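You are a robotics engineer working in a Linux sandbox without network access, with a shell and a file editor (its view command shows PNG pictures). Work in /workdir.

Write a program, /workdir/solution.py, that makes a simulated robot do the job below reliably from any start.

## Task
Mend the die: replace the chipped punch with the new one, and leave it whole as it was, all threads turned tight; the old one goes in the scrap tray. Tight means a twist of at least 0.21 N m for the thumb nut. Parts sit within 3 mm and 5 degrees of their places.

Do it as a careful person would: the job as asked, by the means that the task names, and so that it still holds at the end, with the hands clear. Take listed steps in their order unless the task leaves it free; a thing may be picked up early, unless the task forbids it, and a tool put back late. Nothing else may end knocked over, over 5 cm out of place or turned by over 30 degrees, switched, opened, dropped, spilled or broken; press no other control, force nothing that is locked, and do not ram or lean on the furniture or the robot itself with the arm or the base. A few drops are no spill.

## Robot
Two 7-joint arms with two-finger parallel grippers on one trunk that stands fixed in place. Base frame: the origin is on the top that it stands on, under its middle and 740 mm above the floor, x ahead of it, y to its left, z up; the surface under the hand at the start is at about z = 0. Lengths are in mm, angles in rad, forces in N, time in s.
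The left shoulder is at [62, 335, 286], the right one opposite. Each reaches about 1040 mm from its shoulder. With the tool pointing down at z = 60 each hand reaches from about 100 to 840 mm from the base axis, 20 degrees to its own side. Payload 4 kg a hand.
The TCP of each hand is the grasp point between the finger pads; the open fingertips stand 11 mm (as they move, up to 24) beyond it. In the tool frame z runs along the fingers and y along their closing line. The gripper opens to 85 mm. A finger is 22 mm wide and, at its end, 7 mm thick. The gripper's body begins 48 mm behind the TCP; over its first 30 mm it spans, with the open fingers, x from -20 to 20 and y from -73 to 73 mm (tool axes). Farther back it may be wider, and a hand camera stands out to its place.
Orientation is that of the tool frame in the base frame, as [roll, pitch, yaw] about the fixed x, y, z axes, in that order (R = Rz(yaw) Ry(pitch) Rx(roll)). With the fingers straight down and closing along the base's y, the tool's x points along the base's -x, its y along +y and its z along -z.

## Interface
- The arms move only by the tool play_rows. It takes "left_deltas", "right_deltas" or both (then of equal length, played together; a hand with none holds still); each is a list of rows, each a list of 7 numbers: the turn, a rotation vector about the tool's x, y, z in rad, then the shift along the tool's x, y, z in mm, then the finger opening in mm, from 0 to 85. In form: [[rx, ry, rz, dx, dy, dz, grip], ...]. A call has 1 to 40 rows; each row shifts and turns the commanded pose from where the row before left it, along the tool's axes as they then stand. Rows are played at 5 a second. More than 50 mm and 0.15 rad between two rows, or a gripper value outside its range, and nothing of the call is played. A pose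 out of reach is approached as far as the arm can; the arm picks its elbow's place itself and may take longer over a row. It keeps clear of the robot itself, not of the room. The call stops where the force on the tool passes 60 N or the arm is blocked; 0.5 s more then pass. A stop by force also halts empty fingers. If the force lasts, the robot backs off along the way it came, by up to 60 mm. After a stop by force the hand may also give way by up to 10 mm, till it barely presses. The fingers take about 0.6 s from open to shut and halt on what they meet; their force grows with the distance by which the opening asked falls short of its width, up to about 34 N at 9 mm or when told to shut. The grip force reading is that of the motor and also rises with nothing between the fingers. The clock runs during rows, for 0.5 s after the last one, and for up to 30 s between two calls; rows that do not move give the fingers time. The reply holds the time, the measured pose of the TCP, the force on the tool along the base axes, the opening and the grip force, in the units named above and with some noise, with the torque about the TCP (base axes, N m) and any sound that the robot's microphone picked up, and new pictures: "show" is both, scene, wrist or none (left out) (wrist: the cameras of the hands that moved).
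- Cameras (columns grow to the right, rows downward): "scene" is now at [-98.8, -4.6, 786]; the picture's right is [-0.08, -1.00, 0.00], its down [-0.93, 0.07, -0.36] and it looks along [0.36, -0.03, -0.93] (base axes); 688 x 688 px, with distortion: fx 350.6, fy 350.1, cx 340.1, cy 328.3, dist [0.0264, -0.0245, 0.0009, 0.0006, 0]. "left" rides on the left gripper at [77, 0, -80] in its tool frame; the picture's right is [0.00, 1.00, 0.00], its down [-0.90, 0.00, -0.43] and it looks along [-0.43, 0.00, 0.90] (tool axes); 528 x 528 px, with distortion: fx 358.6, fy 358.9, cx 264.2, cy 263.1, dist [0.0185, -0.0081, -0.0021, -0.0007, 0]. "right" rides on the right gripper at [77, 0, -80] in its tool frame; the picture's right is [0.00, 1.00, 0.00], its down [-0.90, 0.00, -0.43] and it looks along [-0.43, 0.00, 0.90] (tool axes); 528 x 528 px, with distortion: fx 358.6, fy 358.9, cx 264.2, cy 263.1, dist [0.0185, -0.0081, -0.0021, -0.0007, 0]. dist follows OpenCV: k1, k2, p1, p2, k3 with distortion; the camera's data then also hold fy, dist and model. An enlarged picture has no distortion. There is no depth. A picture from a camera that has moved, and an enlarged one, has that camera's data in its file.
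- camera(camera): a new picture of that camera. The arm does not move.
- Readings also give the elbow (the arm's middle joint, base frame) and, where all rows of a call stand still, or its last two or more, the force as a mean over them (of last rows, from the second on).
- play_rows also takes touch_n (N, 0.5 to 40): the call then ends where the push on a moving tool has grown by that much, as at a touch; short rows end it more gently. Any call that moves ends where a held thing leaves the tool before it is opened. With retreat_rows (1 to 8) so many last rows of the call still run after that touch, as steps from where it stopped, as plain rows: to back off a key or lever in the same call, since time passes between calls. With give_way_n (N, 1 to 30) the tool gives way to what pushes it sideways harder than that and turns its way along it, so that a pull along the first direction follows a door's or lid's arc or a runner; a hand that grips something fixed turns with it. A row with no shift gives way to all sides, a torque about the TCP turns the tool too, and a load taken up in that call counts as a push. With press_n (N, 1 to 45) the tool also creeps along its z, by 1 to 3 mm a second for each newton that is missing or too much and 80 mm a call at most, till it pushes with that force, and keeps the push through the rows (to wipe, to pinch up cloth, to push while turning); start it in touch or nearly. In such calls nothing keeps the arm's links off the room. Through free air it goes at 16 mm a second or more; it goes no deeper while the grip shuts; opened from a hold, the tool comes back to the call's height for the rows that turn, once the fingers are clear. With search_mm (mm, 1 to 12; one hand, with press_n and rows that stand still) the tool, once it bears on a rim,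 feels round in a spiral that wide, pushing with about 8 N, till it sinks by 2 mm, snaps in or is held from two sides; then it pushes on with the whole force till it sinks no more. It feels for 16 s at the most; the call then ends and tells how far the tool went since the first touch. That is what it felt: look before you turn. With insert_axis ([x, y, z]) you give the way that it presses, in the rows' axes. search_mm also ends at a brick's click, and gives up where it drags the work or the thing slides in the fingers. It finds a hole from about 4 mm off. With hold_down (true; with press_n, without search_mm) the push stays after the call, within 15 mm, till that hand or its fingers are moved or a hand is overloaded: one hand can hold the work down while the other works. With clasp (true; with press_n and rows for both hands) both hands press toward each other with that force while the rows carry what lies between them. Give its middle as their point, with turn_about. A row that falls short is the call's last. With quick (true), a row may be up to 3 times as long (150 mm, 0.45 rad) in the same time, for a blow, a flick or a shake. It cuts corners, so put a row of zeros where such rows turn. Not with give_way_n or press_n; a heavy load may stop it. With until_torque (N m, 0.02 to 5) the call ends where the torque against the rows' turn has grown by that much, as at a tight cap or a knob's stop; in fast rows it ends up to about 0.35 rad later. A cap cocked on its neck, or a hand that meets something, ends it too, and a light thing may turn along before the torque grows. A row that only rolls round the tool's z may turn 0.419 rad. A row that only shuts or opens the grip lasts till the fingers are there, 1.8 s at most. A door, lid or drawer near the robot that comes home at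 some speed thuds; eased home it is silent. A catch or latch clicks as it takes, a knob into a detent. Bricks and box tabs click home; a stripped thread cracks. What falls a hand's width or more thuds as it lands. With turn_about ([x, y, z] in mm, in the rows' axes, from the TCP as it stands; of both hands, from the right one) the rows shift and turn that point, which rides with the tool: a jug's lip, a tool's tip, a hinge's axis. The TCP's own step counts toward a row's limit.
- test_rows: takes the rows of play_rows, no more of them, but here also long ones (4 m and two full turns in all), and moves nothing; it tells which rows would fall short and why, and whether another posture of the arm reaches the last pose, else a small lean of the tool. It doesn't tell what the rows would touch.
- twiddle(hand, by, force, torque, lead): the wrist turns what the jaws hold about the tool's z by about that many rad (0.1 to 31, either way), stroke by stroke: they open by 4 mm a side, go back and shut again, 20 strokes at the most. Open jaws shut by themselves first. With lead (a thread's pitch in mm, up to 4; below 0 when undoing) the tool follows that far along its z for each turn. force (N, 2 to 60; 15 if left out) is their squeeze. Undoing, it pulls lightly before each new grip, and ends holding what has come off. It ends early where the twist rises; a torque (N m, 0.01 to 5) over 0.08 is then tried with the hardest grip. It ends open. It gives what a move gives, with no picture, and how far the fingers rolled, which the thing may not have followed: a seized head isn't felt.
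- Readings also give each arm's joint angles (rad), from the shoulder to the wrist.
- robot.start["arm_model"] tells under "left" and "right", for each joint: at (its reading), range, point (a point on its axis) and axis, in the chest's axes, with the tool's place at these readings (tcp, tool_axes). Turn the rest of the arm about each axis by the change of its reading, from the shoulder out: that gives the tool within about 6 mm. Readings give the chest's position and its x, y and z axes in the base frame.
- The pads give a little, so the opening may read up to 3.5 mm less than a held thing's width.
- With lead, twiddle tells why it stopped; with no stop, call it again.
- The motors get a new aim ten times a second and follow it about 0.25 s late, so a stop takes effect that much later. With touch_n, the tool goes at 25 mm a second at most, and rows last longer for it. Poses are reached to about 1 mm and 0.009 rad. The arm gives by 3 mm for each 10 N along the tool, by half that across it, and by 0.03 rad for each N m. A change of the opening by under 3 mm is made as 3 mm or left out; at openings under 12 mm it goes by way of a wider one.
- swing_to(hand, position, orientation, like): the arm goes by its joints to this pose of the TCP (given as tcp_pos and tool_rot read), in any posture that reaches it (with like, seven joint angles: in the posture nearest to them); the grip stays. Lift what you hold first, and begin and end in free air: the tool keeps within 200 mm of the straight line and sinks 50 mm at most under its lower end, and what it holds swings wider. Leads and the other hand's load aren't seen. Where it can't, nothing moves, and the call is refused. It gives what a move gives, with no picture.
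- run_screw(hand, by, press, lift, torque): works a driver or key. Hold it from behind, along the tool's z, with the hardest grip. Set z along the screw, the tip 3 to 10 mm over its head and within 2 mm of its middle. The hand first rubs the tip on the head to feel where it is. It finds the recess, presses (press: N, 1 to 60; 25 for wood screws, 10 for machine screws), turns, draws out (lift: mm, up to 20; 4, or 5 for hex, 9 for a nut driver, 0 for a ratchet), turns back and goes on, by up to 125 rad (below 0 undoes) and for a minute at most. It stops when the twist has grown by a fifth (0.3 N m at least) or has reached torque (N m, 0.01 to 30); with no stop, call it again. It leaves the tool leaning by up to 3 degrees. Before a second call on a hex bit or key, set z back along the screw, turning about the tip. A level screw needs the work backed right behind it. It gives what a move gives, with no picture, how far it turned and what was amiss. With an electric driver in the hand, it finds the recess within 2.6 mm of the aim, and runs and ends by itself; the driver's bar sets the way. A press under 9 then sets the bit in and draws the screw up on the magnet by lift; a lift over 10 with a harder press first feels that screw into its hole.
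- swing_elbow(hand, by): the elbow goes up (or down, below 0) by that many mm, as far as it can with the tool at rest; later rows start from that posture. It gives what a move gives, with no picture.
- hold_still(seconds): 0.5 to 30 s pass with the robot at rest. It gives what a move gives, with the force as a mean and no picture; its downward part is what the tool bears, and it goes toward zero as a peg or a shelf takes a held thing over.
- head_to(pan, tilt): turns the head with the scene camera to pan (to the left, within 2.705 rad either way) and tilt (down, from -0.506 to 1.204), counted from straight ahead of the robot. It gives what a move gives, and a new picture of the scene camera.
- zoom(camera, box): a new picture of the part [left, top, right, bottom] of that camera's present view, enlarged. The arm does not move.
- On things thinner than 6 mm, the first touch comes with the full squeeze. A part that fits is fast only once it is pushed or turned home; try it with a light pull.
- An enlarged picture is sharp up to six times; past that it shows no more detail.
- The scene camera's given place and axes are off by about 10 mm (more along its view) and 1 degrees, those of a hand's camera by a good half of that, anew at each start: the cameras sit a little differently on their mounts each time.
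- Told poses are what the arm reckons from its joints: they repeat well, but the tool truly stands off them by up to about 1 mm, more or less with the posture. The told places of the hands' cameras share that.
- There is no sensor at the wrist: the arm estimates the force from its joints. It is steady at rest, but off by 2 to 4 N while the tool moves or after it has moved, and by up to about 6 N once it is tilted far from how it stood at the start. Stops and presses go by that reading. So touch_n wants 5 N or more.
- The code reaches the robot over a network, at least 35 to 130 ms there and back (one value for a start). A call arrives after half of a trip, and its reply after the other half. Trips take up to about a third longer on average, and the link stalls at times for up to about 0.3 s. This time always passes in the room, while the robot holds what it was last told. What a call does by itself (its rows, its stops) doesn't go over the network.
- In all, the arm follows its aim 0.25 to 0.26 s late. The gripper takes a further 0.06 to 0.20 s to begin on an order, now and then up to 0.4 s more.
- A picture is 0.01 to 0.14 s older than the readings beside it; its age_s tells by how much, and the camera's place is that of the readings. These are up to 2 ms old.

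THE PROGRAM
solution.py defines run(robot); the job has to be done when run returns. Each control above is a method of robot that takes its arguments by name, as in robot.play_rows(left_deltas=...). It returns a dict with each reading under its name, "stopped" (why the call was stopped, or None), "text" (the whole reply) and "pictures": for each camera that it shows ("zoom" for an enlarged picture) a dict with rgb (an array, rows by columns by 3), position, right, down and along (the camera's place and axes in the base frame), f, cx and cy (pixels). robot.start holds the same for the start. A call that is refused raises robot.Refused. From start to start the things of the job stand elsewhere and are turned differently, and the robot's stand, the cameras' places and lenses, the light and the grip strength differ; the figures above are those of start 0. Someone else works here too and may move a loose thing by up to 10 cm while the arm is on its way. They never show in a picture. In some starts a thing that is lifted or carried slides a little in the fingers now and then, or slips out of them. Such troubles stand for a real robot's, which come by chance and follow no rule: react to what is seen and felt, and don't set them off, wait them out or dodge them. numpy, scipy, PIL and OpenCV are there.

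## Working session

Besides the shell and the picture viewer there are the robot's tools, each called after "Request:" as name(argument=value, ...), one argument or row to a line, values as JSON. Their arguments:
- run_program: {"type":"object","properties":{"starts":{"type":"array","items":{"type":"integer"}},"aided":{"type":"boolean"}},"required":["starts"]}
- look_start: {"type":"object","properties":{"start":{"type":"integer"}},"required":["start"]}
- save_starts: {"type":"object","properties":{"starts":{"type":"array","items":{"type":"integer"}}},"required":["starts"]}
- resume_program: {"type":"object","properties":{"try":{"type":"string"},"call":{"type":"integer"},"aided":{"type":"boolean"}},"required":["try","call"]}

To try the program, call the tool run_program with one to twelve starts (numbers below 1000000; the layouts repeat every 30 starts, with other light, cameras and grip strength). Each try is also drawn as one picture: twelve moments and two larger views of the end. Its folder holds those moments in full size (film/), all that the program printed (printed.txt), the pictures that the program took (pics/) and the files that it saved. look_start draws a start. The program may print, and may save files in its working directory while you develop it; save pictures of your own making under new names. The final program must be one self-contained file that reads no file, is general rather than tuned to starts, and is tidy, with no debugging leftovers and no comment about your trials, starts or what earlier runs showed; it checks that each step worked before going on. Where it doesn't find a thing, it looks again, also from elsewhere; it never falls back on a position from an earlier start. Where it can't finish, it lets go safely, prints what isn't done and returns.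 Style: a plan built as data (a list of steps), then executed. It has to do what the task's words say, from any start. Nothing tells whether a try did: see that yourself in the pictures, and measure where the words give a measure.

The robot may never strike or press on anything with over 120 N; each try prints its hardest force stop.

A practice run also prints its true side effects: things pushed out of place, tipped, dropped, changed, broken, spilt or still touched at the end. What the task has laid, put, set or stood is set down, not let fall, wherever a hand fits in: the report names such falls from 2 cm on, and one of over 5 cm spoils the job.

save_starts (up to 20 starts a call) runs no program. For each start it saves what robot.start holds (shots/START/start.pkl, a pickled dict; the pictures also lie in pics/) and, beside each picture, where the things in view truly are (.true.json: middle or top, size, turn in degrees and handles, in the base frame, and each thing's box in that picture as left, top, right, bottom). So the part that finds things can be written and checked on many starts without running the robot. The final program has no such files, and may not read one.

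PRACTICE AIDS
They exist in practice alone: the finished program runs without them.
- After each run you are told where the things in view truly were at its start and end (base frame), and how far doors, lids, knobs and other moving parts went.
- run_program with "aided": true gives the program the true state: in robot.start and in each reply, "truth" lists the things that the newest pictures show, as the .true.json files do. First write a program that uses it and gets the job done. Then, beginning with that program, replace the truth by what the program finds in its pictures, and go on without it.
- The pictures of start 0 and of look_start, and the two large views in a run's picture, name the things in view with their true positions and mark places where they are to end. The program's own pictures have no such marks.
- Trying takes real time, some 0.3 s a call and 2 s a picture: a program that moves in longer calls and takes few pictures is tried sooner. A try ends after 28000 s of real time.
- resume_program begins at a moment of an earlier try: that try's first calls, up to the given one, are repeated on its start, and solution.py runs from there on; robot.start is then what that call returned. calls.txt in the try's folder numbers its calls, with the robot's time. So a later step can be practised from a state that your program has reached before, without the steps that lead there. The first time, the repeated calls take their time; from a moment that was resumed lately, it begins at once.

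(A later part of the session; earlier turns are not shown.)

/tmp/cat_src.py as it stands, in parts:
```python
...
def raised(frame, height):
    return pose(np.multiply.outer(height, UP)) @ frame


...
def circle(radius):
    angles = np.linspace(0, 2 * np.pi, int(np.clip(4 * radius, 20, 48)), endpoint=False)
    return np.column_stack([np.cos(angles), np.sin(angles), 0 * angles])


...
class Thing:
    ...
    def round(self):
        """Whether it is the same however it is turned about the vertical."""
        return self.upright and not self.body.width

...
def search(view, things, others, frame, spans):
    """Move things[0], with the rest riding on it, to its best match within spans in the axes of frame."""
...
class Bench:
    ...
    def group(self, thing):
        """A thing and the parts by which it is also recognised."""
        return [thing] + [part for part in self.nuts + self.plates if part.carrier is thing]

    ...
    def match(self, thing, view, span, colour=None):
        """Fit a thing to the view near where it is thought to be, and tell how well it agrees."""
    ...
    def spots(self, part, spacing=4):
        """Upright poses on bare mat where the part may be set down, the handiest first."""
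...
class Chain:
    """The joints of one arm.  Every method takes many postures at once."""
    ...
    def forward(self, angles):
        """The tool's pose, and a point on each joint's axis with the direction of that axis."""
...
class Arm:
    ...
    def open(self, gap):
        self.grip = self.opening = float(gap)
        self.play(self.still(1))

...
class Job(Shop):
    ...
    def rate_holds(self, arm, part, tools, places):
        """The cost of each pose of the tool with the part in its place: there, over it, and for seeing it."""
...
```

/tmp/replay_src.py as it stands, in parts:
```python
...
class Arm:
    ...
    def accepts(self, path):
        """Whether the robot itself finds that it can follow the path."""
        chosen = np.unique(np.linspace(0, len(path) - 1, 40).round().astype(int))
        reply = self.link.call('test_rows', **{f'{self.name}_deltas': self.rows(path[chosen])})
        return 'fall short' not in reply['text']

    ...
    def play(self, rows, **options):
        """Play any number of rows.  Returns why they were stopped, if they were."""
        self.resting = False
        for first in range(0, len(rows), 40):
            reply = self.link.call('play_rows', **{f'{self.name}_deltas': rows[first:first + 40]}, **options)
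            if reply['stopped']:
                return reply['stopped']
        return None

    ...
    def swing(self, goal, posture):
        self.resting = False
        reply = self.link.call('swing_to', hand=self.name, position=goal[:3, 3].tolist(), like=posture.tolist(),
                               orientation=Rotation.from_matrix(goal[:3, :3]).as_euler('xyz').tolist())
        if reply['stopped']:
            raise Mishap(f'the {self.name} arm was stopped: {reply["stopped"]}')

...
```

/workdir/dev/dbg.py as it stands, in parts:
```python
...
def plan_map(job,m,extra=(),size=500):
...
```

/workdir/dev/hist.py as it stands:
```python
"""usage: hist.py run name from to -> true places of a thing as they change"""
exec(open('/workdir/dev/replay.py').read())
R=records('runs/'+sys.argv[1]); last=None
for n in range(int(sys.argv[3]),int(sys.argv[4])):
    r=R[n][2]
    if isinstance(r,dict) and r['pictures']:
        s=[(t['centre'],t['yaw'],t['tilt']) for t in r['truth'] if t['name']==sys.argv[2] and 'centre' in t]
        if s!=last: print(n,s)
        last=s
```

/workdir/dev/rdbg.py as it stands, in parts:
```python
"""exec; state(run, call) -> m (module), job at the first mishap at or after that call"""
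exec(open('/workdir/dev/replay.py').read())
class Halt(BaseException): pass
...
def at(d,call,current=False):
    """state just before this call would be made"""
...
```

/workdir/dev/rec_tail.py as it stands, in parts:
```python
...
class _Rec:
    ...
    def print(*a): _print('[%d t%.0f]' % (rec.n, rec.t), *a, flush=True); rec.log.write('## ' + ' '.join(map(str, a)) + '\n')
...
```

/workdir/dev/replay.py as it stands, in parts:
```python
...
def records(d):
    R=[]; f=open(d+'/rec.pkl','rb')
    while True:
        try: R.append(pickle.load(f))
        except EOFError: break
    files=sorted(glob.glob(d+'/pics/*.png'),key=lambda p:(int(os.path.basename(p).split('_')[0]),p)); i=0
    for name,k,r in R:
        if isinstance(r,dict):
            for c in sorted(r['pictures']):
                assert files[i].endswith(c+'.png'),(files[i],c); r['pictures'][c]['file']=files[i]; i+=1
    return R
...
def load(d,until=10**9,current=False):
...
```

```bash
cd /workdir; cat > /tmp/a.py <<'E'
exec(open('/workdir/dev/replay.py').read())
from collections import Counter
C=Counter(); ex={}
for d in sorted(glob.glob('runs/01[2-8]_*')):
    if not os.path.exists(d+'/rec.pkl'): continue
    f=open(d+'/rec.pkl','rb'); n=-1
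    while True:
        try: name,k,r=pickle.load(f)
        except Exception: break
        n+=1
        if isinstance(r,str): t='REF '+name+' '+r
        elif name=='test_rows' and 'fall short' in r['text']: t='TEST '+r['text']
        elif name in('play_rows','swing_to'):
            L=[l for l in r['text'].splitlines() if not re.match(r'^(t:|left_|right_|chest|head pan)',l)]
            t='PLAY '+' | '.join(L)
        else: continue
        key=re.sub(r'-?[0-9.]+','N',t)[:330]; C[key]+=1; ex.setdefault(key,[]).append((d[5:],n))
for k,c in C.most_common(40): print(c,k,sorted({e[0] for e in ex[k]})[:4])
E
python /tmp/a.py
```

```text
15289 PLAY left joints allow a turn about the tool's z of: [N, N] ['012_start0', '012_start1', '012_start4', '014_start1']
7051 PLAY right joints allow a turn about the tool's z of: [N, N] ['012_start0', '012_start1', '012_start4', '014_start1']
4339 PLAY  ['012_start0', '012_start1', '012_start4', '014_start1']
793 PLAY left joints allow a turn about the tool's z of: [N, N] | stopped in row N (left hand): the force on the tool changed by as much as was asked; the commanded pose now lies on the row's line, as far along as the tool got ['012_start0', '012_start1', '012_start4', '014_start1']
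216 PLAY left joints allow a turn about the tool's z of: [N, N] | stops so far: N, the hardest at N N ['016_start48']
181 PLAY right joints allow a turn about the tool's z of: [N, N] | stopped in row N (right hand): the force on the tool changed by as much as was asked; the commanded pose now lies on the row's line, as far along as the tool got ['012_start0', '012_start1', '012_start4', '014_start1']
180 PLAY right joints allow a turn about the tool's z of: [N, N] | stops so far: N, the hardest at N N ['016_start48']
170 PLAY stops so far: N, the hardest at N N ['016_start48']
70 PLAY left joints allow a turn about the tool's z of: [N, N] | stops so far: N ['017_start40']
59 PLAY stops so far: N ['017_start40']
59 PLAY right joints allow a turn about the tool's z of: [N, N] | stops so far: N ['017_start40']
55 PLAY right joints allow a turn about the tool's z of: [N, N] | stopped in row N (right hand): the torque grew by the amount asked; the commanded pose is now the measured one ['012_start0', '014_start1', '014_start2', '014_start23']
45 PLAY left joints allow a turn about the tool's z of: [N, N] | stopped in row N (left hand): the torque grew by the amount asked; the commanded pose is now the measured one ['012_start0', '014_start1', '014_start23', '014_start4']
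40 PLAY left hand out of reach, approached as far as the arm can: row N (row N: the arm would meet the other arm; short by N mm and N rad) | left joints allow a turn about the tool's z of: [N, N] ['016_start56', '017_start74', '018_start104']
28 PLAY right joints allow a turn about the tool's z of: [N, N] | stops so far: N, the hardest at N N | stopped in row N (right hand): the force on the tool changed by as much as was asked; the commanded pose now lies on the row's line, as far along as the tool got ['016_start48']
26 REF swing_to it found no way there; nothing moved ['014_start2', '016_start39', '016_start48', '017_start74']
12 TEST left hand would fall short: row N, N, N, N, N (row N: the arm would meet the other arm; short by N mm and N rad; another posture of the arm reaches the last pose) ['017_start74', '018_start104']
7 TEST left hand would fall short: row N, N, N, N (row N: the arm would meet the other arm; short by N mm and N rad; another posture of the arm reaches the last pose) ['017_start74', '018_start104']
6 PLAY left joints allow a turn about the tool's z of: [N, N] | stops so far: N | stopped in row N (left hand): the force on the tool changed by as much as was asked; the commanded pose now lies on the row's line, as far along as the tool got ['017_start40']
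5 TEST left hand would fall short: row N (row N: the arm would meet the other arm; short by N mm and N rad; no clear posture reaches the last pose from here; it does with the tool turned by [N, N, N] rad about the base axes) ['014_start19', '016_start49', '017_start58']
5 PLAY left joints allow a turn about the tool's z of: [N, N] | stops so far: N | stopped in row N (left hand): the arm was blocked; the commanded pose is now the measured one ['017_start40']
4 PLAY left joints allow a turn about the tool's z of: [N, N] | stops so far: N, the hardest at N N | stopped in row N (left hand): the torque grew by the amount asked; the commanded pose is now the measured one ['016_start48']
3 PLAY stops so far: N, the hardest at N N | stopped (right hand): the force on the tool passed its limit at N N (the readings are from after the stop); the commanded pose is now the measured one ['016_start48']
3 PLAY right joints allow a turn about the tool's z of: [N, N] | stops so far: N | stopped in row N (right hand): the force on the tool changed by as much as was asked; the commanded pose now lies on the row's line, as far along as the tool got ['017_start40']
2 TEST right hand would fall short: row N (row N: the arm would meet the other arm; short by N mm and N rad; no clear posture reaches the last pose from here; it does with the tool turned by [N, N, N] rad about the base axes) ['016_start35']
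2 TEST left hand would fall short: row N, N (row N: the arm would meet the robot's body; short by N mm and N rad; no clear posture reaches the last pose from here; it does with the tool turned by [N, N, N] rad about the base axes) ['016_start39']
2 TEST left hand would fall short: row N (row N: the arm would meet the robot's body; short by N mm and N rad; no clear posture reaches the last pose from here; it does with the tool turned by [N, N, N] rad about the base axes) ['016_start39', '018_start80']
1 PLAY heard: thud, thud | stopped (left hand): the held thing left the tool; the commanded pose is now the measured one ['016_start48']
1 PLAY heard: thud ['016_start48']
1 PLAY stops so far: N | stopped (left hand): the held thing left the tool; the commanded pose is now the measured one ['017_start40']
1 TEST left hand would fall short: row N, N, N, N, N (row N: the arm would meet the other arm; short by N mm and N rad; no clear posture reaches the last pose from here; it does with the tool turned by [N, N, N] rad about the base axes) ['017_start74']
1 TEST left hand would fall short: row N, N, N, N (row N: the arm would meet the robot's body; short by N mm and N rad; another posture of the arm reaches the last pose) ['018_start104']
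1 PLAY left joints allow a turn about the tool's z of: [N, N] | stopped in row N (left hand): the held thing left the tool; the commanded pose is now the measured one ['018_start81']
```

```bash
cd /workdir; cat > /tmp/a.py <<'E'
exec(open('/workdir/dev/replay.py').read())
import types
m=types.ModuleType('sol'); sys.modules['sol']=m; exec(''.join(open(f).read() for f in sorted(glob.glob('/workdir/src/[a-z]_*.py'))),m.__dict__)
np.set_printoptions(precision=0,suppress=True,linewidth=220)
def seg(a,b,c,d):
    t=np.linspace(0,1,30)[:,None]; P=a+t*(b-a); Q=c+t*(d-c); D=np.linalg.norm(P[:,None]-Q,axis=-1); i=np.unravel_index(D.argmin(),D.shape); return D.min()
for d in sorted(glob.glob('runs/01[2-8]_*')):
    if not os.path.exists(d+'/rec.pkl'): continue
    f=open(d+'/rec.pkl','rb'); n=-1; rd={}; last=-99
    while True:
        try: name,k,r=pickle.load(f)
        except Exception: break
        n+=1
        if n==0: ch={h:m.Chain(r['arm_model'][h],r['chest position']) for h in('left','right')}
        if isinstance(r,dict): rd.update({a:b for a,b in r.items() if a.startswith(('left','right'))})
        t=r if isinstance(r,str) else r['text']
        if isinstance(r,str) or 'would meet' in t:
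            if n-last<2: last=n; continue
            last=n
            h=k.get('hand') or [x for x in k if x.endswith('deltas')][0][:-7]; o='left' if h=='right' else 'right'
            T,P,_=ch[h].forward(np.array(rd[h+'_joint angles'])); To,Po,_=ch[o].forward(np.array(rd[o+'_joint angles']))
            print(d[5:],n,name[:5],h,'tcp',T[:3,3],'wr',P[5],'elb',P[3],'| o tcp',To[:3,3],'elb',Po[3],'|',np.array(k['position']) if 'position' in k else re.search(r'meet [^;]*; short by [^;)]*',t).group(0)[9:])
E
python /tmp/a.py | cut -c1-230
```

```text
014_start19 199 test_ left tcp [ 185. -258.  124.] wr [ 186. -259.  433.] elb [131.  22. 564.] | o tcp [  61. -666.  376.] elb [  59. -351.  706.] | other arm; short by 0.0 mm and 0.105 rad
014_start2 401 swing left tcp [ -31. -107.  171.] wr [ -30. -110.  480.] elb [ 31. 140. 660.] | o tcp [  60. -665.  376.] elb [  57. -353.  706.] | [ -60. -241.  170.]
016_start35 72 test_ right tcp [168. 244. 125.] wr [169. 245. 435.] elb [121. -32. 576.] | o tcp [ 60. 664. 385.] elb [ 59. 351. 706.] | other arm; short by 0.0 mm and 0.105 rad
016_start35 569 test_ right tcp [168. 244. 131.] wr [168. 244. 441.] elb [122. -34. 579.] | o tcp [ 61. 665. 385.] elb [ 59. 351. 706.] | other arm; short by 0.0 mm and 0.087 rad
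016_start39 402 test_ left tcp [ 155. -329.  146.] wr [ 231. -309.  446.] elb [161. -10. 513.] | o tcp [  61. -666.  386.] elb [  56. -351.  706.] | robot's body; short by 14.0 mm and 0.0 rad
016_start39 405 test_ left tcp [ 155. -333.  147.] wr [ 236. -332.  446.] elb [168. -27. 481.] | o tcp [  61. -666.  386.] elb [  56. -351.  706.] | robot's body; short by 24.0 mm and 0.0 rad
016_start39 408 test_ left tcp [ 154. -335.  147.] wr [ 231. -355.  446.] elb [166. -48. 438.] | o tcp [  61. -666.  386.] elb [  56. -351.  706.] | robot's body; short by 9.0 mm and 0.0 rad
016_start48 462 swing left tcp [ -34. -105.  386.] wr [ -35. -105.  696.] elb [ 42. 200. 686.] | o tcp [  63. -593.  386.] elb [  53. -278.  703.] | [   4. -222.  115.]
016_start49 203 test_ left tcp [ 185. -258.  123.] wr [ 185. -260.  432.] elb [131.  21. 563.] | o tcp [  55. -660.  386.] elb [  55. -346.  706.] | other arm; short by 0.0 mm and 0.052 rad
016_start49 794 test_ left tcp [ 186. -257.  131.] wr [ 187. -257.  441.] elb [134.  26. 567.] | o tcp [  55. -660.  386.] elb [  55. -346.  706.] | other arm; short by 0.0 mm and 0.105 rad
016_start56 223 play_ left tcp [ 201. -284.  126.] wr [ 202. -285.  436.] elb [210.  17. 524.] | o tcp [  58. -666.  385.] elb [  56. -351.  706.] | other arm; short by 0.0 mm and 0.07 rad
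016_start56 230 play_ left tcp [ 200. -283.  127.] wr [ 200. -285.  436.] elb [205.  17. 526.] | o tcp [  58. -665.  386.] elb [  56. -351.  706.] | other arm; short by 0.0 mm and 0.105 rad
016_start56 237 play_ left tcp [ 200. -284.  128.] wr [ 201. -284.  437.] elb [205.  18. 528.] | o tcp [  59. -665.  386.] elb [  56. -351.  706.] | other arm; short by 0.0 mm and 0.087 rad
016_start56 255 play_ left tcp [ 201. -283.  129.] wr [ 202. -283.  438.] elb [207.  18. 527.] | o tcp [  59. -665.  386.] elb [  56. -351.  706.] | other arm; short by 0.0 mm and 0.087 rad
016_start56 267 play_ left tcp [ 201. -284.  129.] wr [ 201. -284.  439.] elb [204.  17. 528.] | o tcp [  59. -665.  386.] elb [  56. -351.  706.] | other arm; short by 0.0 mm and 0.087 rad
016_start56 276 play_ left tcp [ 200. -283.  130.] wr [ 200. -283.  439.] elb [203.  18. 530.] | o tcp [  58. -665.  386.] elb [  56. -351.  706.] | other arm; short by 0.0 mm and 0.105 rad
016_start56 288 play_ left tcp [ 200. -284.  131.] wr [ 199. -284.  441.] elb [200.  18. 531.] | o tcp [  59. -666.  386.] elb [  56. -351.  706.] | other arm; short by 0.0 mm and 0.122 rad
016_start56 297 play_ left tcp [ 199. -284.  131.] wr [ 200. -284.  441.] elb [192.  17. 534.] | o tcp [  59. -666.  386.] elb [  56. -351.  706.] | other arm; short by 0.0 mm and 0.192 rad
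016_start56 908 play_ left tcp [ 201. -283.  130.] wr [ 201. -284.  440.] elb [221.  19. 520.] | o tcp [  58. -666.  386.] elb [  56. -352.  706.] | other arm; short by 0.0 mm and 0.087 rad
016_start56 918 play_ left tcp [ 200. -283.  130.] wr [ 200. -284.  439.] elb [212.  19. 525.] | o tcp [  58. -665.  385.] elb [  56. -352.  706.] | other arm; short by 0.0 mm and 0.175 rad
016_start56 928 play_ left tcp [ 200. -283.  128.] wr [ 201. -282.  437.] elb [213.  19. 525.] | o tcp [  58. -666.  386.] elb [  56. -352.  706.] | other arm; short by 0.0 mm and 0.105 rad
017_start58 63 test_ left tcp [ 191. -276.  124.] wr [ 194. -276.  434.] elb [136.  11. 549.] | o tcp [  57. -664.  385.] elb [  59. -351.  706.] | other arm; short by 0.0 mm and 0.105 rad
017_start58 531 test_ left tcp [ 190. -275.  131.] wr [ 191. -273.  441.] elb [135.  15. 554.] | o tcp [  57. -665.  385.] elb [  56. -351.  706.] | other arm; short by 0.0 mm and 0.105 rad
017_start74 413 test_ left tcp [-138. -339.  170.] wr [ -72. -298.  470.] elb [  7.  -2. 539.] | o tcp [  60. -665.  386.] elb [  57. -351.  706.] | other arm; short by 21.0 mm and 0.0 rad
017_start74 425 play_ left tcp [-119. -379.  141.] wr [ -80. -312.  440.] elb [ -6. -15. 517.] | o tcp [  60. -665.  386.] elb [  57. -351.  706.] | other arm; short by 4.0 mm and 0.0 rad
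017_start74 427 play_ left tcp [-120. -379.  141.] wr [ -80. -312.  441.] elb [ -6. -15. 517.] | o tcp [  60. -665.  386.] elb [  57. -351.  706.] | other arm; short by 17.0 mm and 0.0 rad
017_start74 433 play_ left tcp [-119. -379.  134.] wr [ -79. -311.  433.] elb [ 61. -36. 493.] | o tcp [  59. -665.  386.] elb [  57. -351.  706.] | other arm; short by 6.0 mm and 0.0 rad
017_start74 435 play_ left tcp [-119. -379.  134.] wr [ -79. -311.  433.] elb [ 61. -36. 493.] | o tcp [  59. -665.  386.] elb [  57. -351.  706.] | other arm; short by 19.0 mm and 0.0 rad
017_start74 441 play_ left tcp [-119. -379.  134.] wr [ -79. -311.  433.] elb [ 61. -36. 493.] | o tcp [  59. -665.  386.] elb [  57. -351.  706.] | other arm; short by 6.0 mm and 0.0 rad
017_start74 444 swing left tcp [-120. -379.  176.] wr [ -80. -311.  475.] elb [ 56. -30. 505.] | o tcp [  59. -665.  386.] elb [  57. -351.  706.] | [-137. -360.  172.]
017_start74 446 test_ left tcp [-136. -341.  173.] wr [ -70. -300.  472.] elb [  9.  -3. 538.] | o tcp [  59. -665.  386.] elb [  57. -351.  706.] | other arm; short by 12.0 mm and 0.0 rad
017_start74 448 test_ left tcp [-119. -379.  173.] wr [ -80. -310.  472.] elb [ -6.  -9. 526.] | o tcp [  59. -665.  386.] elb [  57. -351.  706.] | other arm; short by 23.0 mm and 0.0 rad
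018_start104 423 test_ left tcp [-138. -339.  171.] wr [ -71. -302.  471.] elb [  7.  -4. 536.] | o tcp [  59. -665.  385.] elb [  59. -352.  706.] | other arm; short by 8.0 mm and 0.0 rad
018_start104 559 swing left tcp [-119. -379.   43.] wr [ -80. -309.  342.] elb [ -7. -37. 481.] | o tcp [  59. -665.  385.] elb [  59. -352.  706.] | [ -47. -284.  123.]
018_start104 586 test_ left tcp [-159. -319.  170.] wr [ -80. -318.  470.] elb [ -4. -17. 516.] | o tcp [  59. -665.  385.] elb [  59. -352.  706.] | other arm; short by 11.0 mm and 0.0 rad
018_start104 591 test_ left tcp [-158. -320.  171.] wr [ -77. -319.  469.] elb [ -1. -18. 515.] | o tcp [  59. -665.  385.] elb [  59. -352.  706.] | other arm; short by 5.0 mm and 0.0 rad
018_start104 596 test_ left tcp [-158. -320.  171.] wr [ -77. -320.  469.] elb [ -1. -18. 514.] | o tcp [  59. -665.  385.] elb [  59. -352.  706.] | other arm; short by 27.0 mm and 0.0 rad
018_start104 603 test_ left tcp [-158. -319.  171.] wr [ -78. -319.  470.] elb [  1. -18. 515.] | o tcp [  59. -665.  385.] elb [  59. -352.  706.] | other arm; short by 6.0 mm and 0.0 rad
018_start104 629 test_ left tcp [-160. -319.  170.] wr [ -80. -318.  469.] elb [ -5. -17. 516.] | o tcp [  59. -665.  385.] elb [  59. -352.  706.] | other arm; short by 6.0 mm and 0.0 rad
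018_start104 636 test_ left tcp [-160. -319.  170.] wr [ -81. -319.  470.] elb [ -2. -18. 514.] | o tcp [  59. -665.  385.] elb [  59. -352.  706.] | other arm; short by 8.0 mm and 0.0 rad
018_start104 643 play_ left tcp [-160. -320.  136.] wr [ -79. -320.  435.] elb [100. -62. 435.] | o tcp [  59. -665.  385.] elb [  59. -352.  706.] | other arm; short by 5.0 mm and 0.0 rad
018_start104 645 play_ left tcp [-160. -320.  137.] wr [ -79. -320.  436.] elb [100. -61. 436.] | o tcp [  59. -665.  385.] elb [  59. -352.  706.] | other arm; short by 20.0 mm and 0.0 rad
018_start104 657 test_ left tcp [-158. -321.  171.] wr [ -78. -319.  470.] elb [  2. -18. 514.] | o tcp [  59. -665.  385.] elb [  59. -352.  706.] | other arm; short by 29.0 mm and 0.0 rad
018_start104 662 test_ left tcp [-159. -320.  171.] wr [ -78. -320.  470.] elb [ -3. -18. 514.] | o tcp [  59. -665.  385.] elb [  59. -352.  706.] | other arm; short by 24.0 mm and 0.0 rad
018_start104 669 test_ left tcp [-159. -320.  170.] wr [ -80. -320.  469.] elb [ -1. -19. 513.] | o tcp [  59. -665.  385.] elb [  59. -352.  706.] | other arm; short by 7.0 mm and 0.0 rad
018_start104 674 test_ left tcp [-159. -320.  171.] wr [ -79. -319.  470.] elb [ -1. -18. 514.] | o tcp [  59. -665.  385.] elb [  59. -352.  706.] | other arm; short by 5.0 mm and 0.0 rad
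018_start104 703 test_ left tcp [-159. -321.  172.] wr [ -78. -320.  470.] elb [  2. -19. 514.] | o tcp [  59. -665.  385.] elb [  59. -352.  706.] | other arm; short by 29.0 mm and 0.0 rad
018_start104 708 test_ left tcp [-159. -320.  171.] wr [ -78. -320.  470.] elb [ -3. -18. 514.] | o tcp [  59. -665.  385.] elb [  59. -352.  706.] | other arm; short by 27.0 mm and 0.0 rad
018_start104 715 test_ left tcp [-160. -320.  171.] wr [ -80. -319.  470.] elb [ -1. -18. 514.] | o tcp [  59. -665.  385.] elb [  59. -352.  706.] | other arm; short by 7.0 mm and 0.0 rad
018_start104 720 test_ left tcp [-159. -320.  172.] wr [ -78. -320.  470.] elb [ -2. -18. 514.] | o tcp [  59. -665.  385.] elb [  59. -352.  706.] | other arm; short by 29.0 mm and 0.0 rad
018_start104 725 test_ left tcp [-159. -320.  172.] wr [ -78. -318.  471.] elb [ -1. -17. 516.] | o tcp [  59. -665.  385.] elb [  59. -352.  706.] | other arm; short by 4.0 mm and 0.0 rad
018_start104 732 play_ left tcp [-158. -321.  137.] wr [ -77. -320.  435.] elb [ 97. -58. 444.] | o tcp [  59. -665.  385.] elb [  59. -352.  706.] | other arm; short by 5.0 mm and 0.0 rad
018_start104 734 play_ left tcp [-159. -320.  137.] wr [ -78. -320.  436.] elb [ 96. -58. 445.] | o tcp [  59. -665.  385.] elb [  59. -352.  706.] | other arm; short by 20.0 mm and 0.0 rad
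018_start104 746 test_ left tcp [-159. -320.  171.] wr [ -79. -318.  470.] elb [  1. -18. 515.] | o tcp [  59. -665.  385.] elb [  59. -352.  706.] | other arm; short by 10.0 mm and 0.0 rad
018_start104 751 test_ left tcp [-157. -320.  171.] wr [ -77. -319.  469.] elb [ -1. -18. 515.] | o tcp [  59. -665.  385.] elb [  59. -352.  706.] | robot's body; short by 29.0 mm and 0.0 rad
018_start104 782 play_ left tcp [-159. -320.  141.] wr [ -78. -320.  440.] elb [ -5. -22. 507.] | o tcp [  59. -665.  385.] elb [  59. -352.  706.] | other arm; short by 5.0 mm and 0.0 rad
018_start104 784 play_ left tcp [-159. -320.  141.] wr [ -78. -321.  440.] elb [ -5. -22. 507.] | o tcp [  59. -665.  385.] elb [  59. -352.  706.] | other arm; short by 17.0 mm and 0.0 rad
018_start80 365 test_ left tcp [  58. -240.  146.] wr [  37. -162.  445.] elb [ 57.  90. 632.] | o tcp [  61. -665.  386.] elb [  56. -352.  706.] | robot's body; short by 5.0 mm and 0.0 rad
```

```bash
cd /workdir; sed -n '/def plan_map/,$p' dev/dbg.py; cat > /tmp/a.py <<'E'
exec(open('/workdir/dev/rdbg.py').read())
m,job,rb,fr=at('018_start104',412)
print(fr.keys())
m.plan_map(job)
E
OMP_NUM_THREADS=1 python /tmp/a.py
```

```text
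def plan_map(job,m,extra=(),size=500):
    b=job.bench; k=size/1300; im=np.full((size,size,3),255,np.uint8)
    P=lambda p:tuple(np.int32([(650-p[1])*k,(850-p[0])*k]).tolist())
    for c in FLOOR_PLAN[b.free][::3]: cv2.circle(im,P(c),1,(200,240,200),-1)
    for t,col in[(t,(0,0,0)) for t in b.besides()+b.walls+[b.top]]:
        for s in t.solids:
            pts=np.array([[-1,-1,0],[1,-1,0],[1,1,0],[-1,1,0]])*[s.length/2,s.width/2,0] if s.width else circle(9)*s.length/2
            cv2.polylines(im,[np.array([P(p) for p in placed(t.pose,pts+[s.x,s.y,min(s.top,50) if t is b.top else s.top])])],True,col)
    for a in job.arms:
        for x in a.balls(): cv2.circle(im,P(x),int(x[3]*k),(255,0,0) if a.name=='left' else(0,0,255))
    for T in extra: cv2.line(im,P(T[:3,3]),P(T[:3,3]+77*T[:3,0]),(255,0,255),2); cv2.circle(im,P(T[:3,3]),3,(255,0,255),-1)
    return im
def until(seed,n=1,trouble=0):
    m=Mock(seed,trouble); box={'views':[],'n':0}; G=globals()
    I=Job.__init__; V_=Shop.view
    def init(s,r): I(s,r); box['job']=s
    def view(s,*a): v=V_(s,*a); box['views']=box['views'][-3:]+[(v,{t:t.pose.copy() for t in s.bench.besides()})]; return v
    def pr(*a):
        if a[0].startswith('  '):
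            box['n']+=1
            if box['n']>=n: box['exc']=sys.exc_info(); raise Stop
        else: box['step']=a[0]
    T_=Arm.travel
    def travel(s,g,o,e):
        try: return T_(s,g,o,e)
        except NoWay: box['noway']=(s,g,o,m.t); raise
    Arm.travel=travel; Job.__init__=init; Shop.view=view; G['print']=pr
    try: run(m)
    except Stop: pass
    finally: Arm.travel=T_; Job.__init__=I; Shop.view=V_; del G['print']
    fr={}; tb=box['exc'][2] if 'exc' in box else None
    while tb: fr[tb.tb_frame.f_code.co_name]=tb.tb_frame.f_locals; tb=tb.tb_next
    print(seed,'t%.0f'%m.t,box['step'],'|',box.get('exc',[0,0])[1],'|','>'.join(fr),m.log)
    return m,box['job'],fr,box
def why(arm,goals,obs,ends=None,n=2):
    c=arm.chain; start=arm.pose; car=arm.carried(); least=arm.leeway(car,obs); names=['bench']+[t.name for t in obs]
    print(' ',arm.name,'q',arm.angles,'at',start[:3,3],'ngoals',len(goals),'load',arm.load and arm.load.name)
    for goal in goals[:n]:
        print('  goal',goal[:3,3],'lean %.2f'%np.arccos(-goal[2,2].clip(-1,1)),'q',c.solve(goal)[0]); out_=[]
        for level in sorted({max(l,min(start[2,3],goal[2,3])) for l in LEVELS}):
            out,over=(raised(e,max(level-e[2,3],0)) for e in(start,goal)); up,down=line(start,out,20),np.concatenate([[over],line(over,goal,20)])
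            rise,fall=c.trail(arm.angles,up),c.trail(c.solve(over)[0],down)
            if len(rise)<len(up) or len(fall)<len(down): out_.append('%d short'%level); continue
            hops=c.hops(rise[-1],fall[0],0); r=[]
            for nm,P in(('rise',rise),('swing',np.vstack(np.linspace(hops[:-1],hops[1:],16,axis=1))),('fall',fall)):
                g=clearances(c.balls(P,car),obs).min(-1)-least
                if np.isinf(c.strain(P,arm.angles)).any(): r.append(nm+':strain')
                if g.min()<=0: r.append('%s:%s%.0f'%(nm,names[g.min(0).argmin()],g.min()))
            out_.append('%d %s'%(level,','.join(r) or 'OK'))
        print('    ',' | '.join(out_))
if __name__=='__main__':
    ims=[]; tr=int(next((a[2:] for a in sys.argv if a.startswith('-t')),0))
    for a in sys.argv[1:]:
        if a[0]=='-': continue
        m,job,fr,box=until(*(list(map(int,a.split(':')))+[1])[:2],tr)
        T=box.get('noway')
        ims.append(plan_map(job,m,T[1][:6] if T else []))
        if T and m.t-T[3]<1: why(*T[:3])
        t=fr.get('locate',{}).get('thing') or fr.get('check_hold',{}).get('part') or job.bench.die
        for v,poses in box['views'][-2:]*('-p' in sys.argv):
            t.pose=poses.get(t,t.pose); g=job.bench.group(t)
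            ims.append(cv2.putText(cv2.resize(draw(v,g,job.bench.besides(*g)),(500,500)),'%s %.2f'%(a,agreement(v,g,job.bench.besides(*g))),(5,20),0,.6,(255,255,0),2))
    sheet(ims,3,os.environ.get('OUT','/workdir/m.png'))
dict_keys(['at', 'run', 'perform', 'take_off', 'bring', 'take', 'straddle', 'align', 'move', 'follow', 'play', 'call'])Traceback (most recent call last):
  File "/tmp/a.py", line 4, in <module>
    m.plan_map(job)
    ~~~~~~~~~~^^^^^
TypeError: plan_map() missing 1 required positional argument: 'm'
```

```bash
cd /workdir; cat > /tmp/a.py <<'E'
exec(open('/workdir/dev/rdbg.py').read())
m,job,rb,fr=at('018_start104',412)
im=m.plan_map(job,None,size=900)
b=job.bench; sp=b.spots(b['backing plate']); k=900/1300
for i,T in enumerate(sp[:1200]):
    cv2.circle(im,(int((650-T[1,3])*k),int((850-T[0,3])*k)),2,[(255,0,0),(255,160,0),(0,160,0),(0,0,255),(200,0,200)][i//240],-1) if i==0 or not (np.abs(sp[:i,:3,3]-T[:3,3]).max(1)<1).any() else None
print(len(sp))
cv2.imwrite('/workdir/m.png',im[300:900,:,::-1])
E
OMP_NUM_THREADS=1 python /tmp/a.py
```

```text
3600
```

View /workdir/m.png

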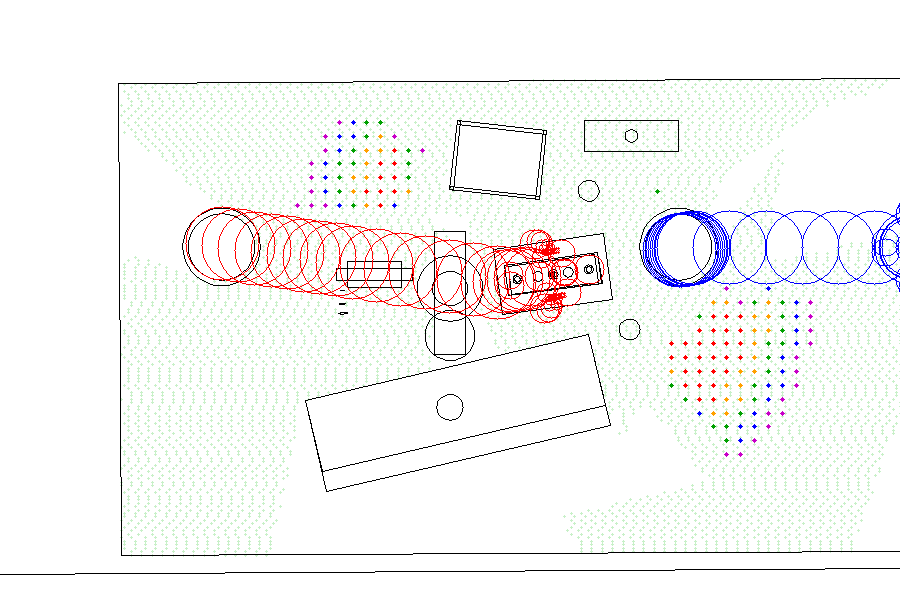

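```bash
cd /workdir; cat > /tmp/a.py <<'E'
exec(open('/workdir/dev/rdbg.py').read())
m,job,rb,fr=at('018_start104',422)
print(fr.keys())
b=job.bench; part=b['backing plate']; arm=job.arms[0]; print(arm.name, arm.load and arm.load.name, arm.pose)
sp=b.spots(part)
for first in range(0,1200,240):
    some=sp[first:first+240]; c=job.rate_holds(arm,part,m.raised(some@np.linalg.inv(part.local),1),some)
    for side in (1,-1):
        k=np.where(np.isfinite(c)&(some[:,1,3]*side>0))[0]
        if len(k):
            i=k[(c[k]+k/8).argmin()]; print(first,side,len(k),i,c[i].round(),some[i,:2,3])
E
OMP_NUM_THREADS=1 python /tmp/a.py; sed -n 395,445p runs/018_start104/calls.txt | cut -c1-150 | head -5;  python dev/hist.py 018_start104 'backing plate' 400 445
```

```text
dict_keys(['at', 'run', 'perform', 'take_off', 'bring', 'put', 'get_over', 'travel', 'swing', 'call'])
left backing plate [[  -0.4    -0.91   -0.07  -51.9 ]
 [  -0.89    0.41   -0.2  -264.1 ]
 [   0.21   -0.02   -0.98  175.  ]
 [   0.      0.      0.      1.  ]]
0 1 12 77 56.0 [160.  80.]
0 -1 9 178 35.0 [-140. -340.]
240 1 21 69 57.0 [200. 100.]
480 1 19 14 55.0 [180.  60.]
480 -1 1 202 53.0 [-100. -360.]
720 1 14 44 65.0 [220. 140.]
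720 -1 1 114 46.0 [-160. -340.]
960 1 8 107 52.0 [140.  60.]
395 630.7 s play_rows
396 633.2 s play_rows
397 634.2 s play_rows
398 636.0 s play_rows
399 636.2 s zoom
406 [([21.0, -149.0, 79.0], 98.0, 0)]
419 [([21.0, -150.0, 136.0], 98.0, 0)]
430 [([-122.0, -267.0, 145.0], 30.0, 5)]
434 [([-119.0, -381.0, 154.0], 60.0, 0)]
436 [([-119.0, -380.0, 22.0], 60.0, 1)]
441 [([-120.0, -380.0, 9.0], 61.0, 0)]
```

```bash
cd /workdir; ls dev; head -c 1500 runs/018_start70/log.txt; echo; cat dev/tail.py 2>/dev/null | head -50
```

```text
all.sh
build.sh
c30.pkl
dbg.py
ed.py
harvest.py
hist.py
kin.py
layouts.pkl
mis.py
mock.py
mont.py
probe_tail.py
rdbg.py
rec_tail.py
rect.py
replay.py
t5.py
t6.py
t7.py
t8.py
vlib.py
xlib.py
## look round
1 t1.6 R2 head_to [look_round]   
2 t1.6 R3 zoom [view<look_round] scene [0, 0, 688, 688]  
3 t9.9 R16 swing_to [swing<travel<travel<rest] r [233.1, -642.4, 385.3] rot [3.14, 0.02, -2.36] F [1.5, 2.3, -0.9] tz 0.12 gap 85.3 gf 0.1  
4 t14.3 R19 swing_to [swing<travel<travel<rest] r [59.3, -665.8, 385.5] rot [-3.14, 0.0, -1.57] F [1.5, 2.1, -0.4] tz -0.16 gap 85.3 gf 0.2  
5 t14.3 R19 test_rows [accepts<travel<travel<rest] every row is in reach  
6 t18.8 R21 swing_to [swing<travel<travel<rest] l [438.7, 20.6, 372.7] rot [-3.14, 0.0, -1.92] F [0.7, 1.7, 0.6] tz 0.06 gap 85.3 gf 0.1  
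7 t23.1 R25 swing_to [swing<travel<travel<rest] l [315.7, 121.7, 385.7] rot [3.14, -0.0, -0.7] F [0.1, 1.1, -1.9] tz 0.3 gap 85.3 gf 0.1  
8 t23.1 R25 test_rows [accepts<travel<travel<rest] every row is in reach  
9 t23.1 R26 zoom [view<survey<look_round] scene [0, 0, 688, 688]  
## take stock of the bench
10 t28.0 R42 play_rows [play<open<calibrate<engage] l [315.8, 121.6, 385.6] rot [3.14, -0.0, -0.7] F [0.2, 1.1, -1.9] tz 0.29 gap 85.3 gf 0.0  
11 t32.2 R44 swing_to [swing<travel<travel<calibrate] l [311.3, -77.7, 348.7] rot [-3.14, -0.0, -2.18] F [0.5, 1.0, -0.9] tz 0.32 gap 85.3 gf 0.1  
12 t36.3 R47 swing_to [swing<travel<travel<calibrate] l [191.6, -261.5, 260.1] rot [-3.14, -0.0, 2.62] F [0.2, 1.1, -0.4] tz 0.12 gap 85.3 gf 0.1  
13 t36.3 R47 test_rows [accepts<travel<travel<calibrate] every row is in reach  
14 t36.3 R48 zoom [view<calibrate<engage<take_stock] left [0, 0, 528
```

```bash
cd /workdir; cat src/b_vision.py
```

```text
# -------------------------------------------------------------------------------------- vision

ROOM = (-400, 800), (-800, 800)         # the ranges of x and y in which things are looked for
COLOURS = ('mat', 'other', 'gold', 'red', 'blue', 'dark', 'black', 'steel', 'white')
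COARSE, FINE = (3, 2, 1.2, .8, .8), (1.2, .8, .8)       # how far edges are looked for, round by round


def colour_bits(rgb):
    """For each pixel, one bit for each of COLOURS that it may pass for."""
    hue, sat, val = cv2.split(cv2.cvtColor(rgb / 255, cv2.COLOR_RGB2HSV))
    green = (hue > 125) & (hue < 185) & (sat > .35) & (val > .08)
    bluish = (hue > 185) & (hue < 290)
    tests = dict(mat=green, other=~green,
                 gold=(hue > 25) & (hue < 65) & (sat > np.minimum(.34, 1.2 - val)) & (val > .15),
                 red=((hue > 335) | (hue < 18)) & (sat > .45) & (val > .12),
                 blue=(hue > 190) & (hue < 235) & (sat > .68) & (val > .12),
                 dark=(sat < .35) & (val < .62) | bluish & (sat > .2) | (val < .08),
                 steel=sat < .35, white=(sat < .34) & (val > .45))
    tests['black'] = tests['dark'] & ~tests['blue']
    return sum(tests[name].astype(np.uint16) << bit for bit, name in enumerate(COLOURS))


def camera_pose(picture):
    axes = np.column_stack([picture['right'], picture['down'], picture['along']])
    return pose(picture['position'], turn(turn_of(axes)))


class Camera:
    """One of the robot's cameras, with what is known of the error in its told place."""

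    def __init__(self, name, picture, doubt, arm=None):
        self.name, self.doubt, self.arm = name, doubt, arm
        self.focus, self.middle = picture['f'], np.array([picture['cx'], picture['cy']])
        self.size = len(picture['rgb'])
        self.mount = inv(arm.pose) @ camera_pose(picture) if arm else camera_pose(picture)
        self.correction, self.calibrated = np.eye(4), False

    @property
    def pose(self):
        return (self.arm.pose @ self.mount if self.arm else self.mount) @ self.correction

    def box(self, point, radius):
        """The part of the picture that shows a ball round this point."""
        x, y, depth = placed(inv(self.pose), point[None])[0]
        half = np.clip(radius * self.focus / max(depth, 1), self.size / 12, self.size / 2)
        middle = np.clip(self.middle + self.focus * np.array([x, y]) / max(depth, 1), half, self.size - half)
        corner = (middle - half).astype(int)
        return [*corner.tolist(), *(corner + int(2 * half)).tolist()]

    def adopt(self, view, doubt):
        """Take over the error that was found in the place of this view."""
        self.correction, self.doubt, self.calibrated = inv(view.told) @ view.pose, doubt, True
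        view.doubt = doubt


class View:
    """An undistorted picture, the place of its camera, and which of its pixels the robot leaves clear."""

    def __init__(self, picture, camera, balls):
        self.told, self.doubt = camera_pose(picture), camera.doubt
        self.pose = self.told @ camera.correction
        self.focus, self.middle = picture['f'], np.array([picture['cx'], picture['cy']])
        self.rgb = cv2.GaussianBlur(picture['rgb'].astype(np.float32), (0, 0), .8)
        self.bits = colour_bits(self.rgb)
        self.clear = self.clear_of(balls)

    def clear_of(self, balls):
        height, width = self.bits.shape
        pixels = grid(np.arange(1.5, height, 4), np.arange(1.5, width, 4))[:, ::-1]
        rays = unit(np.column_stack([(pixels - self.middle) / self.focus, np.ones(len(pixels))]))
        centres = placed(inv(self.pose), balls[:, :3])
        tangents = (centres ** 2).sum(-1) - balls[:, 3] ** 2
        ahead = (tangents > 400) & (centres[:, 2] > 0)
        missed = (rays @ centres[ahead].T < np.sqrt(tangents[ahead])).all(-1)
        clear = cv2.resize(missed.reshape(len(np.arange(1.5, height, 4)), -1).astype(np.uint8), (width, height)) > 0
        clear[:2] = clear[-2:] = clear[:, :2] = clear[:, -2:] = False
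        return clear

    @property
    def eye(self):
        return self.pose[:3, 3]

    def project(self, points):
        local = placed(inv(self.pose), points)
        return local[..., :2] * (self.focus / np.maximum(local[..., 2:], 1)) + self.middle

    def pixel_size(self, point):
        return max((point - self.eye) @ self.pose[:3, 2], 20) / self.focus

    def lookup(self, points):
        """The pixels that show these points, as an index, and whether those are in clear view."""
        pixels = np.clip(self.project(points) + .5, 0, np.array(self.bits.shape[::-1]) - 1).astype(int)
        index = pixels[..., 1], pixels[..., 0]
        return index, self.clear[index]

    def shows(self, points, colour):
        index, clear = self.lookup(points)
        return clear & (self.bits[index] >> COLOURS.index(colour) & 1 > 0)

    def sees(self, points, things=()):
        """Whether each point is in the picture with neither the robot nor a thing before it."""
        seen = self.lookup(points)[1]
        for thing in things:
            if seen.any():
                seen[seen] = ~thing.hides(points[seen], self.eye)
        return seen


@dataclass
class Marks:
    """Points on the edges of things, with normals that point outward, square to the line of sight."""
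    points: np.ndarray
    normals: np.ndarray
    colours: np.ndarray

    @classmethod
    def of(cls, things, eye):
        found = [(np.zeros((0, 3)), np.zeros((0, 3)), np.zeros(0, int))]
        for thing in things:
            local_eye = placed(inv(thing.pose), eye[None])[0]
            for solid in thing.solids:
                for points, tangents, inner, colour in solid.contours(local_eye) if solid.colour or solid.flanks else ():
                    normals = unit(np.cross(tangents, points - local_eye))
                    normals *= np.sign((normals * (points - inner)).sum(-1, keepdims=True))
                    if colour:
                        found.append((placed(thing.pose, points), normals @ thing.pose[:3, :3].T,
                                      np.full(len(points), COLOURS.index(colour))))
        return cls(*map(np.concatenate, zip(*found)))

    def __getitem__(self, chosen):
        return Marks(self.points[chosen], self.normals[chosen], self.colours[chosen])

    def __len__(self):
        return len(self.points)

    def seen_in(self, view, things):
        return self[view.sees(self.points + .5 * self.normals + 1.5 * unit(view.eye - self.points), things)]

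    def contrast(self, view, motions, reach):
        """For each motion of the marks, how well they lie on edges with their colour inside."""
        scores = []
        for some in np.array_split(motions, 1 + len(motions) * len(self) // 100000):
            inner, seen = view.lookup(placed(some, self.points - reach * self.normals))
            outer, seen_too = view.lookup(placed(some, self.points + reach * self.normals))
            colour = (view.bits[inner] >> self.colours & 1) * (1 - (view.bits[outer] >> self.colours & 1))
            step = np.minimum(np.abs(view.rgb[inner] - view.rgb[outer]).sum(-1) / 60, 1)
            scores.append(((colour + step) * (seen & seen_too)).mean(-1))
        return np.concatenate(scores)

    def offsets(self, view, reach):
        """How far along its normal the picture has an edge near each mark, and how clear that is."""
        pixel = view.pixel_size(self.points.mean(0))
        reach, spacing = max(reach, 2 * pixel), max(reach / 16, pixel / 2)
        steps = np.arange(-round(reach / spacing) - 2, round(reach / spacing) + 3) * spacing
        pixels = view.project(self.points[:, None] + steps[:, None] * self.normals[:, None])
        profile = cv2.remap(view.rgb, pixels.astype(np.float32), None, cv2.INTER_LINEAR, None, cv2.BORDER_REPLICATE)
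        slope, steps = norm(profile[:, 2:] - profile[:, :-2], axis=-1) * pixel / spacing, steps[1:-1]
        before, middle, after = slope[:, :-2], slope[:, 1:-1], slope[:, 2:]
        merit = np.sqrt(middle) * (middle >= before) * (middle > after) * np.exp(-(steps[1:-1] / reach) ** 2)
        best = np.arange(len(self)), merit.argmax(-1)
        shift = (after - before)[best] / np.maximum(2 * (2 * middle - before - after)[best], 1e-6)
        clearness = np.clip((middle[best] - 3) / 12, 0, 1) * (merit[best] > 0)
        return steps[1:-1][best[1]] + np.clip(shift, -.5, .5) * spacing, clearness


def leverage(marks, frame):
    """How far each mark moves along its normal for each of the six ways in which frame may move."""
    normals = marks.normals @ frame[:3, :3]
    return np.hstack([normals, np.cross(placed(inv(frame), marks.points), normals)])


def search(view, things, others, frame, spans):
    """Move things[0], with the rest riding on it, to its best match within spans in the axes of frame."""
    marks = Marks.of(things, view.eye).seen_in(view, things + others)
    if len(marks) < 12:
        return
    marks = marks[::1 + len(marks) // 160]
    arm = norm(marks.points - frame[:3, 3], axis=-1).mean()
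    step = max(1.2, view.pixel_size(frame[:3, 3]), max(spans[:3]) / 9)
    counts = np.ceil(np.multiply(spans, [1, 1, 1, arm, arm, arm]) / step).astype(int)
    changes = grid(*(np.linspace(-span, span, 2 * count + 1) for span, count in zip(spans, counts)))
    motions = nudge(frame, changes)
    remoteness = norm(changes / np.maximum(spans, 1e-9), axis=-1)
    things[0].pose = motions[np.argmax(marks.contrast(view, motions, step) - .03 * remoteness)] @ things[0].pose


def settle(views, things, others, frame, leeway, reaches, camera_leeway=np.zeros(6)):
    """Fit the pose of things[0], and with camera_leeway that of the views, to the edges in the views."""
    leeway = np.maximum(np.r_[leeway, camera_leeway], 1e-6)
    total = np.zeros(12)
    for reach in reaches:
        rows, misses, weights, scales = [], [], [], []
        for view in views:
            marks = Marks.of(things, view.eye).seen_in(view, things + others)
            if len(marks):
                miss, clearness = marks.offsets(view, reach)
                rows.append(np.hstack([leverage(marks, frame), -leverage(marks, view.pose)]))
                misses.append(miss)
                weights.append(clearness)
                scales.append(np.full(len(marks), max(reach / 3, view.pixel_size(frame[:3, 3]) / 2)))
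        if not rows:
            break
        rows, misses, weights, scales = map(np.concatenate, (rows, misses, weights, scales))
        change = np.zeros(12)
        for _ in range(6):
            trust = weights / (scales ** 2 + (misses - rows @ change) ** 2) / 8
            change = np.linalg.solve((rows.T * trust) @ rows + np.diag(leeway ** -2.),
                                     (rows.T * trust) @ misses - total / leeway ** 2)
        total += change
        motion, step = nudge(frame, change[:6]), nudge(np.eye(4), change[6:])
        things[0].pose, frame = motion @ things[0].pose, motion @ frame
        for view in views:
            view.pose = view.pose @ step


def colouring(view, things, others, colour=None):
    """The share of the things' upper faces in view that shows their own colour, or this one."""
    shown = [[]]
    for thing, solid in ((thing, solid) for thing in things for solid in thing.solids if solid.colour):
        points = placed(thing.pose, solid.patch(thing.pose[2, :3]))
        seen = view.sees(points + unit(view.eye - points), things + others)
        own = 'other' if solid.colour == 'steel' else solid.colour      # steel mirrors whatever is over it
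        shown.append(view.shows(points[seen], colour or own))
    return np.concatenate(shown).sum() / max(sum(map(len, shown)), 3)


def agreement(view, things, others, colour=None):
    """How well the view bears out the things where they are thought to be, from 0 to 1.

    Edges are judged for each direction in the picture by itself, and the worst one counts.
    """
    marks = Marks.of(things, view.eye).seen_in(view, things + others)
    if len(marks) < 16:
        return 0
    slack = max(.6 + things[0].extent / 120, view.doubt / 6, view.pixel_size(marks.points.mean(0)))
    miss, clearness = marks.offsets(view, 1.5 * slack)
    weights = (marks.normals @ view.pose[:3, :3] @ circle(0)[:10].T) ** 4
    shares = ((np.abs(miss) < slack) & (clearness > .2)) @ weights / np.maximum(weights.sum(0), 2)
    return shares.min() * colouring(view, things, others, colour)


def fit(view, things, others, spans, leeway, axes=np.eye(3), colour=None):
    """Fit things[0] to the view, from where it is and after a search; tell how well the best fit agrees."""
    thing, before, fits = things[0], things[0].local, []
    for odds, reaches, searching in ((1, COARSE, False), (.95, FINE, False), (.85, COARSE, True)):
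        thing.local = before
        if searching:
            search(view, things, others, pose(thing.centre, axes), spans)
        settle([view], [thing], things[1:] + others, pose(thing.centre, axes), leeway, reaches)
        score = agreement(view, things, others, colour)
        fits.append((odds * score, score, thing.local))
    _, score, thing.local = max(fits, key=lambda each: each[0])
    return score


def exposure(view, thing, others):
    """The share of a thing's main outline that the view has a free sight of."""
    outline = Marks.of([Thing(thing.name, thing.solids[:1], thing.pose)], view.eye)
    outline = outline[outline.colours == COLOURS.index(thing.body.colour)]
    return len(outline.seen_in(view, [thing] + others)) / max(len(outline), 1)


def sightings(view, things, others, posture, top, count=6):
    """The likeliest poses of things[0] in this posture, anywhere on the bench's top."""
    thing, above = things[0], 2000 * UP
    thing.pose = posture
    marks = Marks.of(things, above)
    marks = marks[~np.any([each.hides(marks.points + .5 * marks.normals + 1.5 * UP, above) for each in things], 0)]
    marks = marks[::1 + len(marks) // 100]
    middle = thing.centre + thing.upright * (thing.body.top - thing.body.bottom) / 2 * UP
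    step = np.clip(thing.breadth / 12, 2, 14)
    cells = grid(*(np.arange(low, high, step) for low, high in ROOM), middle[2:])
    cells = cells[~view.shows(cells, 'mat')]
    if thing.breadth < 40:
        cells = cells[view.sees(cells, others)]
    ring = cells[:, None] + .33 * thing.breadth * circle(0)[::2]
    cells = cells[view.shows(ring, thing.body.colour).mean(-1) > .35]
    reach = norm(marks.points[:, :2] - middle[:2], axis=-1).max()
    period = 1e-9 if thing.round else np.pi if thing.upright else 2 * np.pi
    turns = spun(np.arange(0, period, 1.5 * step / reach)) @ pose(-middle)
    foot = marks.points[marks.points[:, 2] < marks.points[:, 2].min() + 15]
    cells = cells[top.distance(cells) < thing.extent / 3]
    motions, scores = np.zeros((0, 4, 4)), np.zeros(0)
    for some in np.array_split(cells, 1 + len(cells) * len(turns) // 20000):
        more = (pose(some)[:, None] @ turns).reshape(-1, 4, 4)
        more = more[(top.distance(placed(more, foot[::1 + len(foot) // 6])) < -15).mean(-1) > .6]
        motions, scores = np.concatenate([motions, more]), np.append(scores, marks[::5].contrast(view, more, step))
        best = np.argsort(-scores)[:4000]
        motions, scores = motions[best], scores[best]
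    scores, places, found = marks.contrast(view, motions, step), placed(motions, middle[None])[:, 0], []
    while len(found) < count and scores.max(initial=0) > .25:
        found.append(motions[scores.argmax()] @ posture)
        scores[norm(places - places[scores.argmax()], axis=-1) < min(thing.breadth / 2, 60)] = 0
    return found
```

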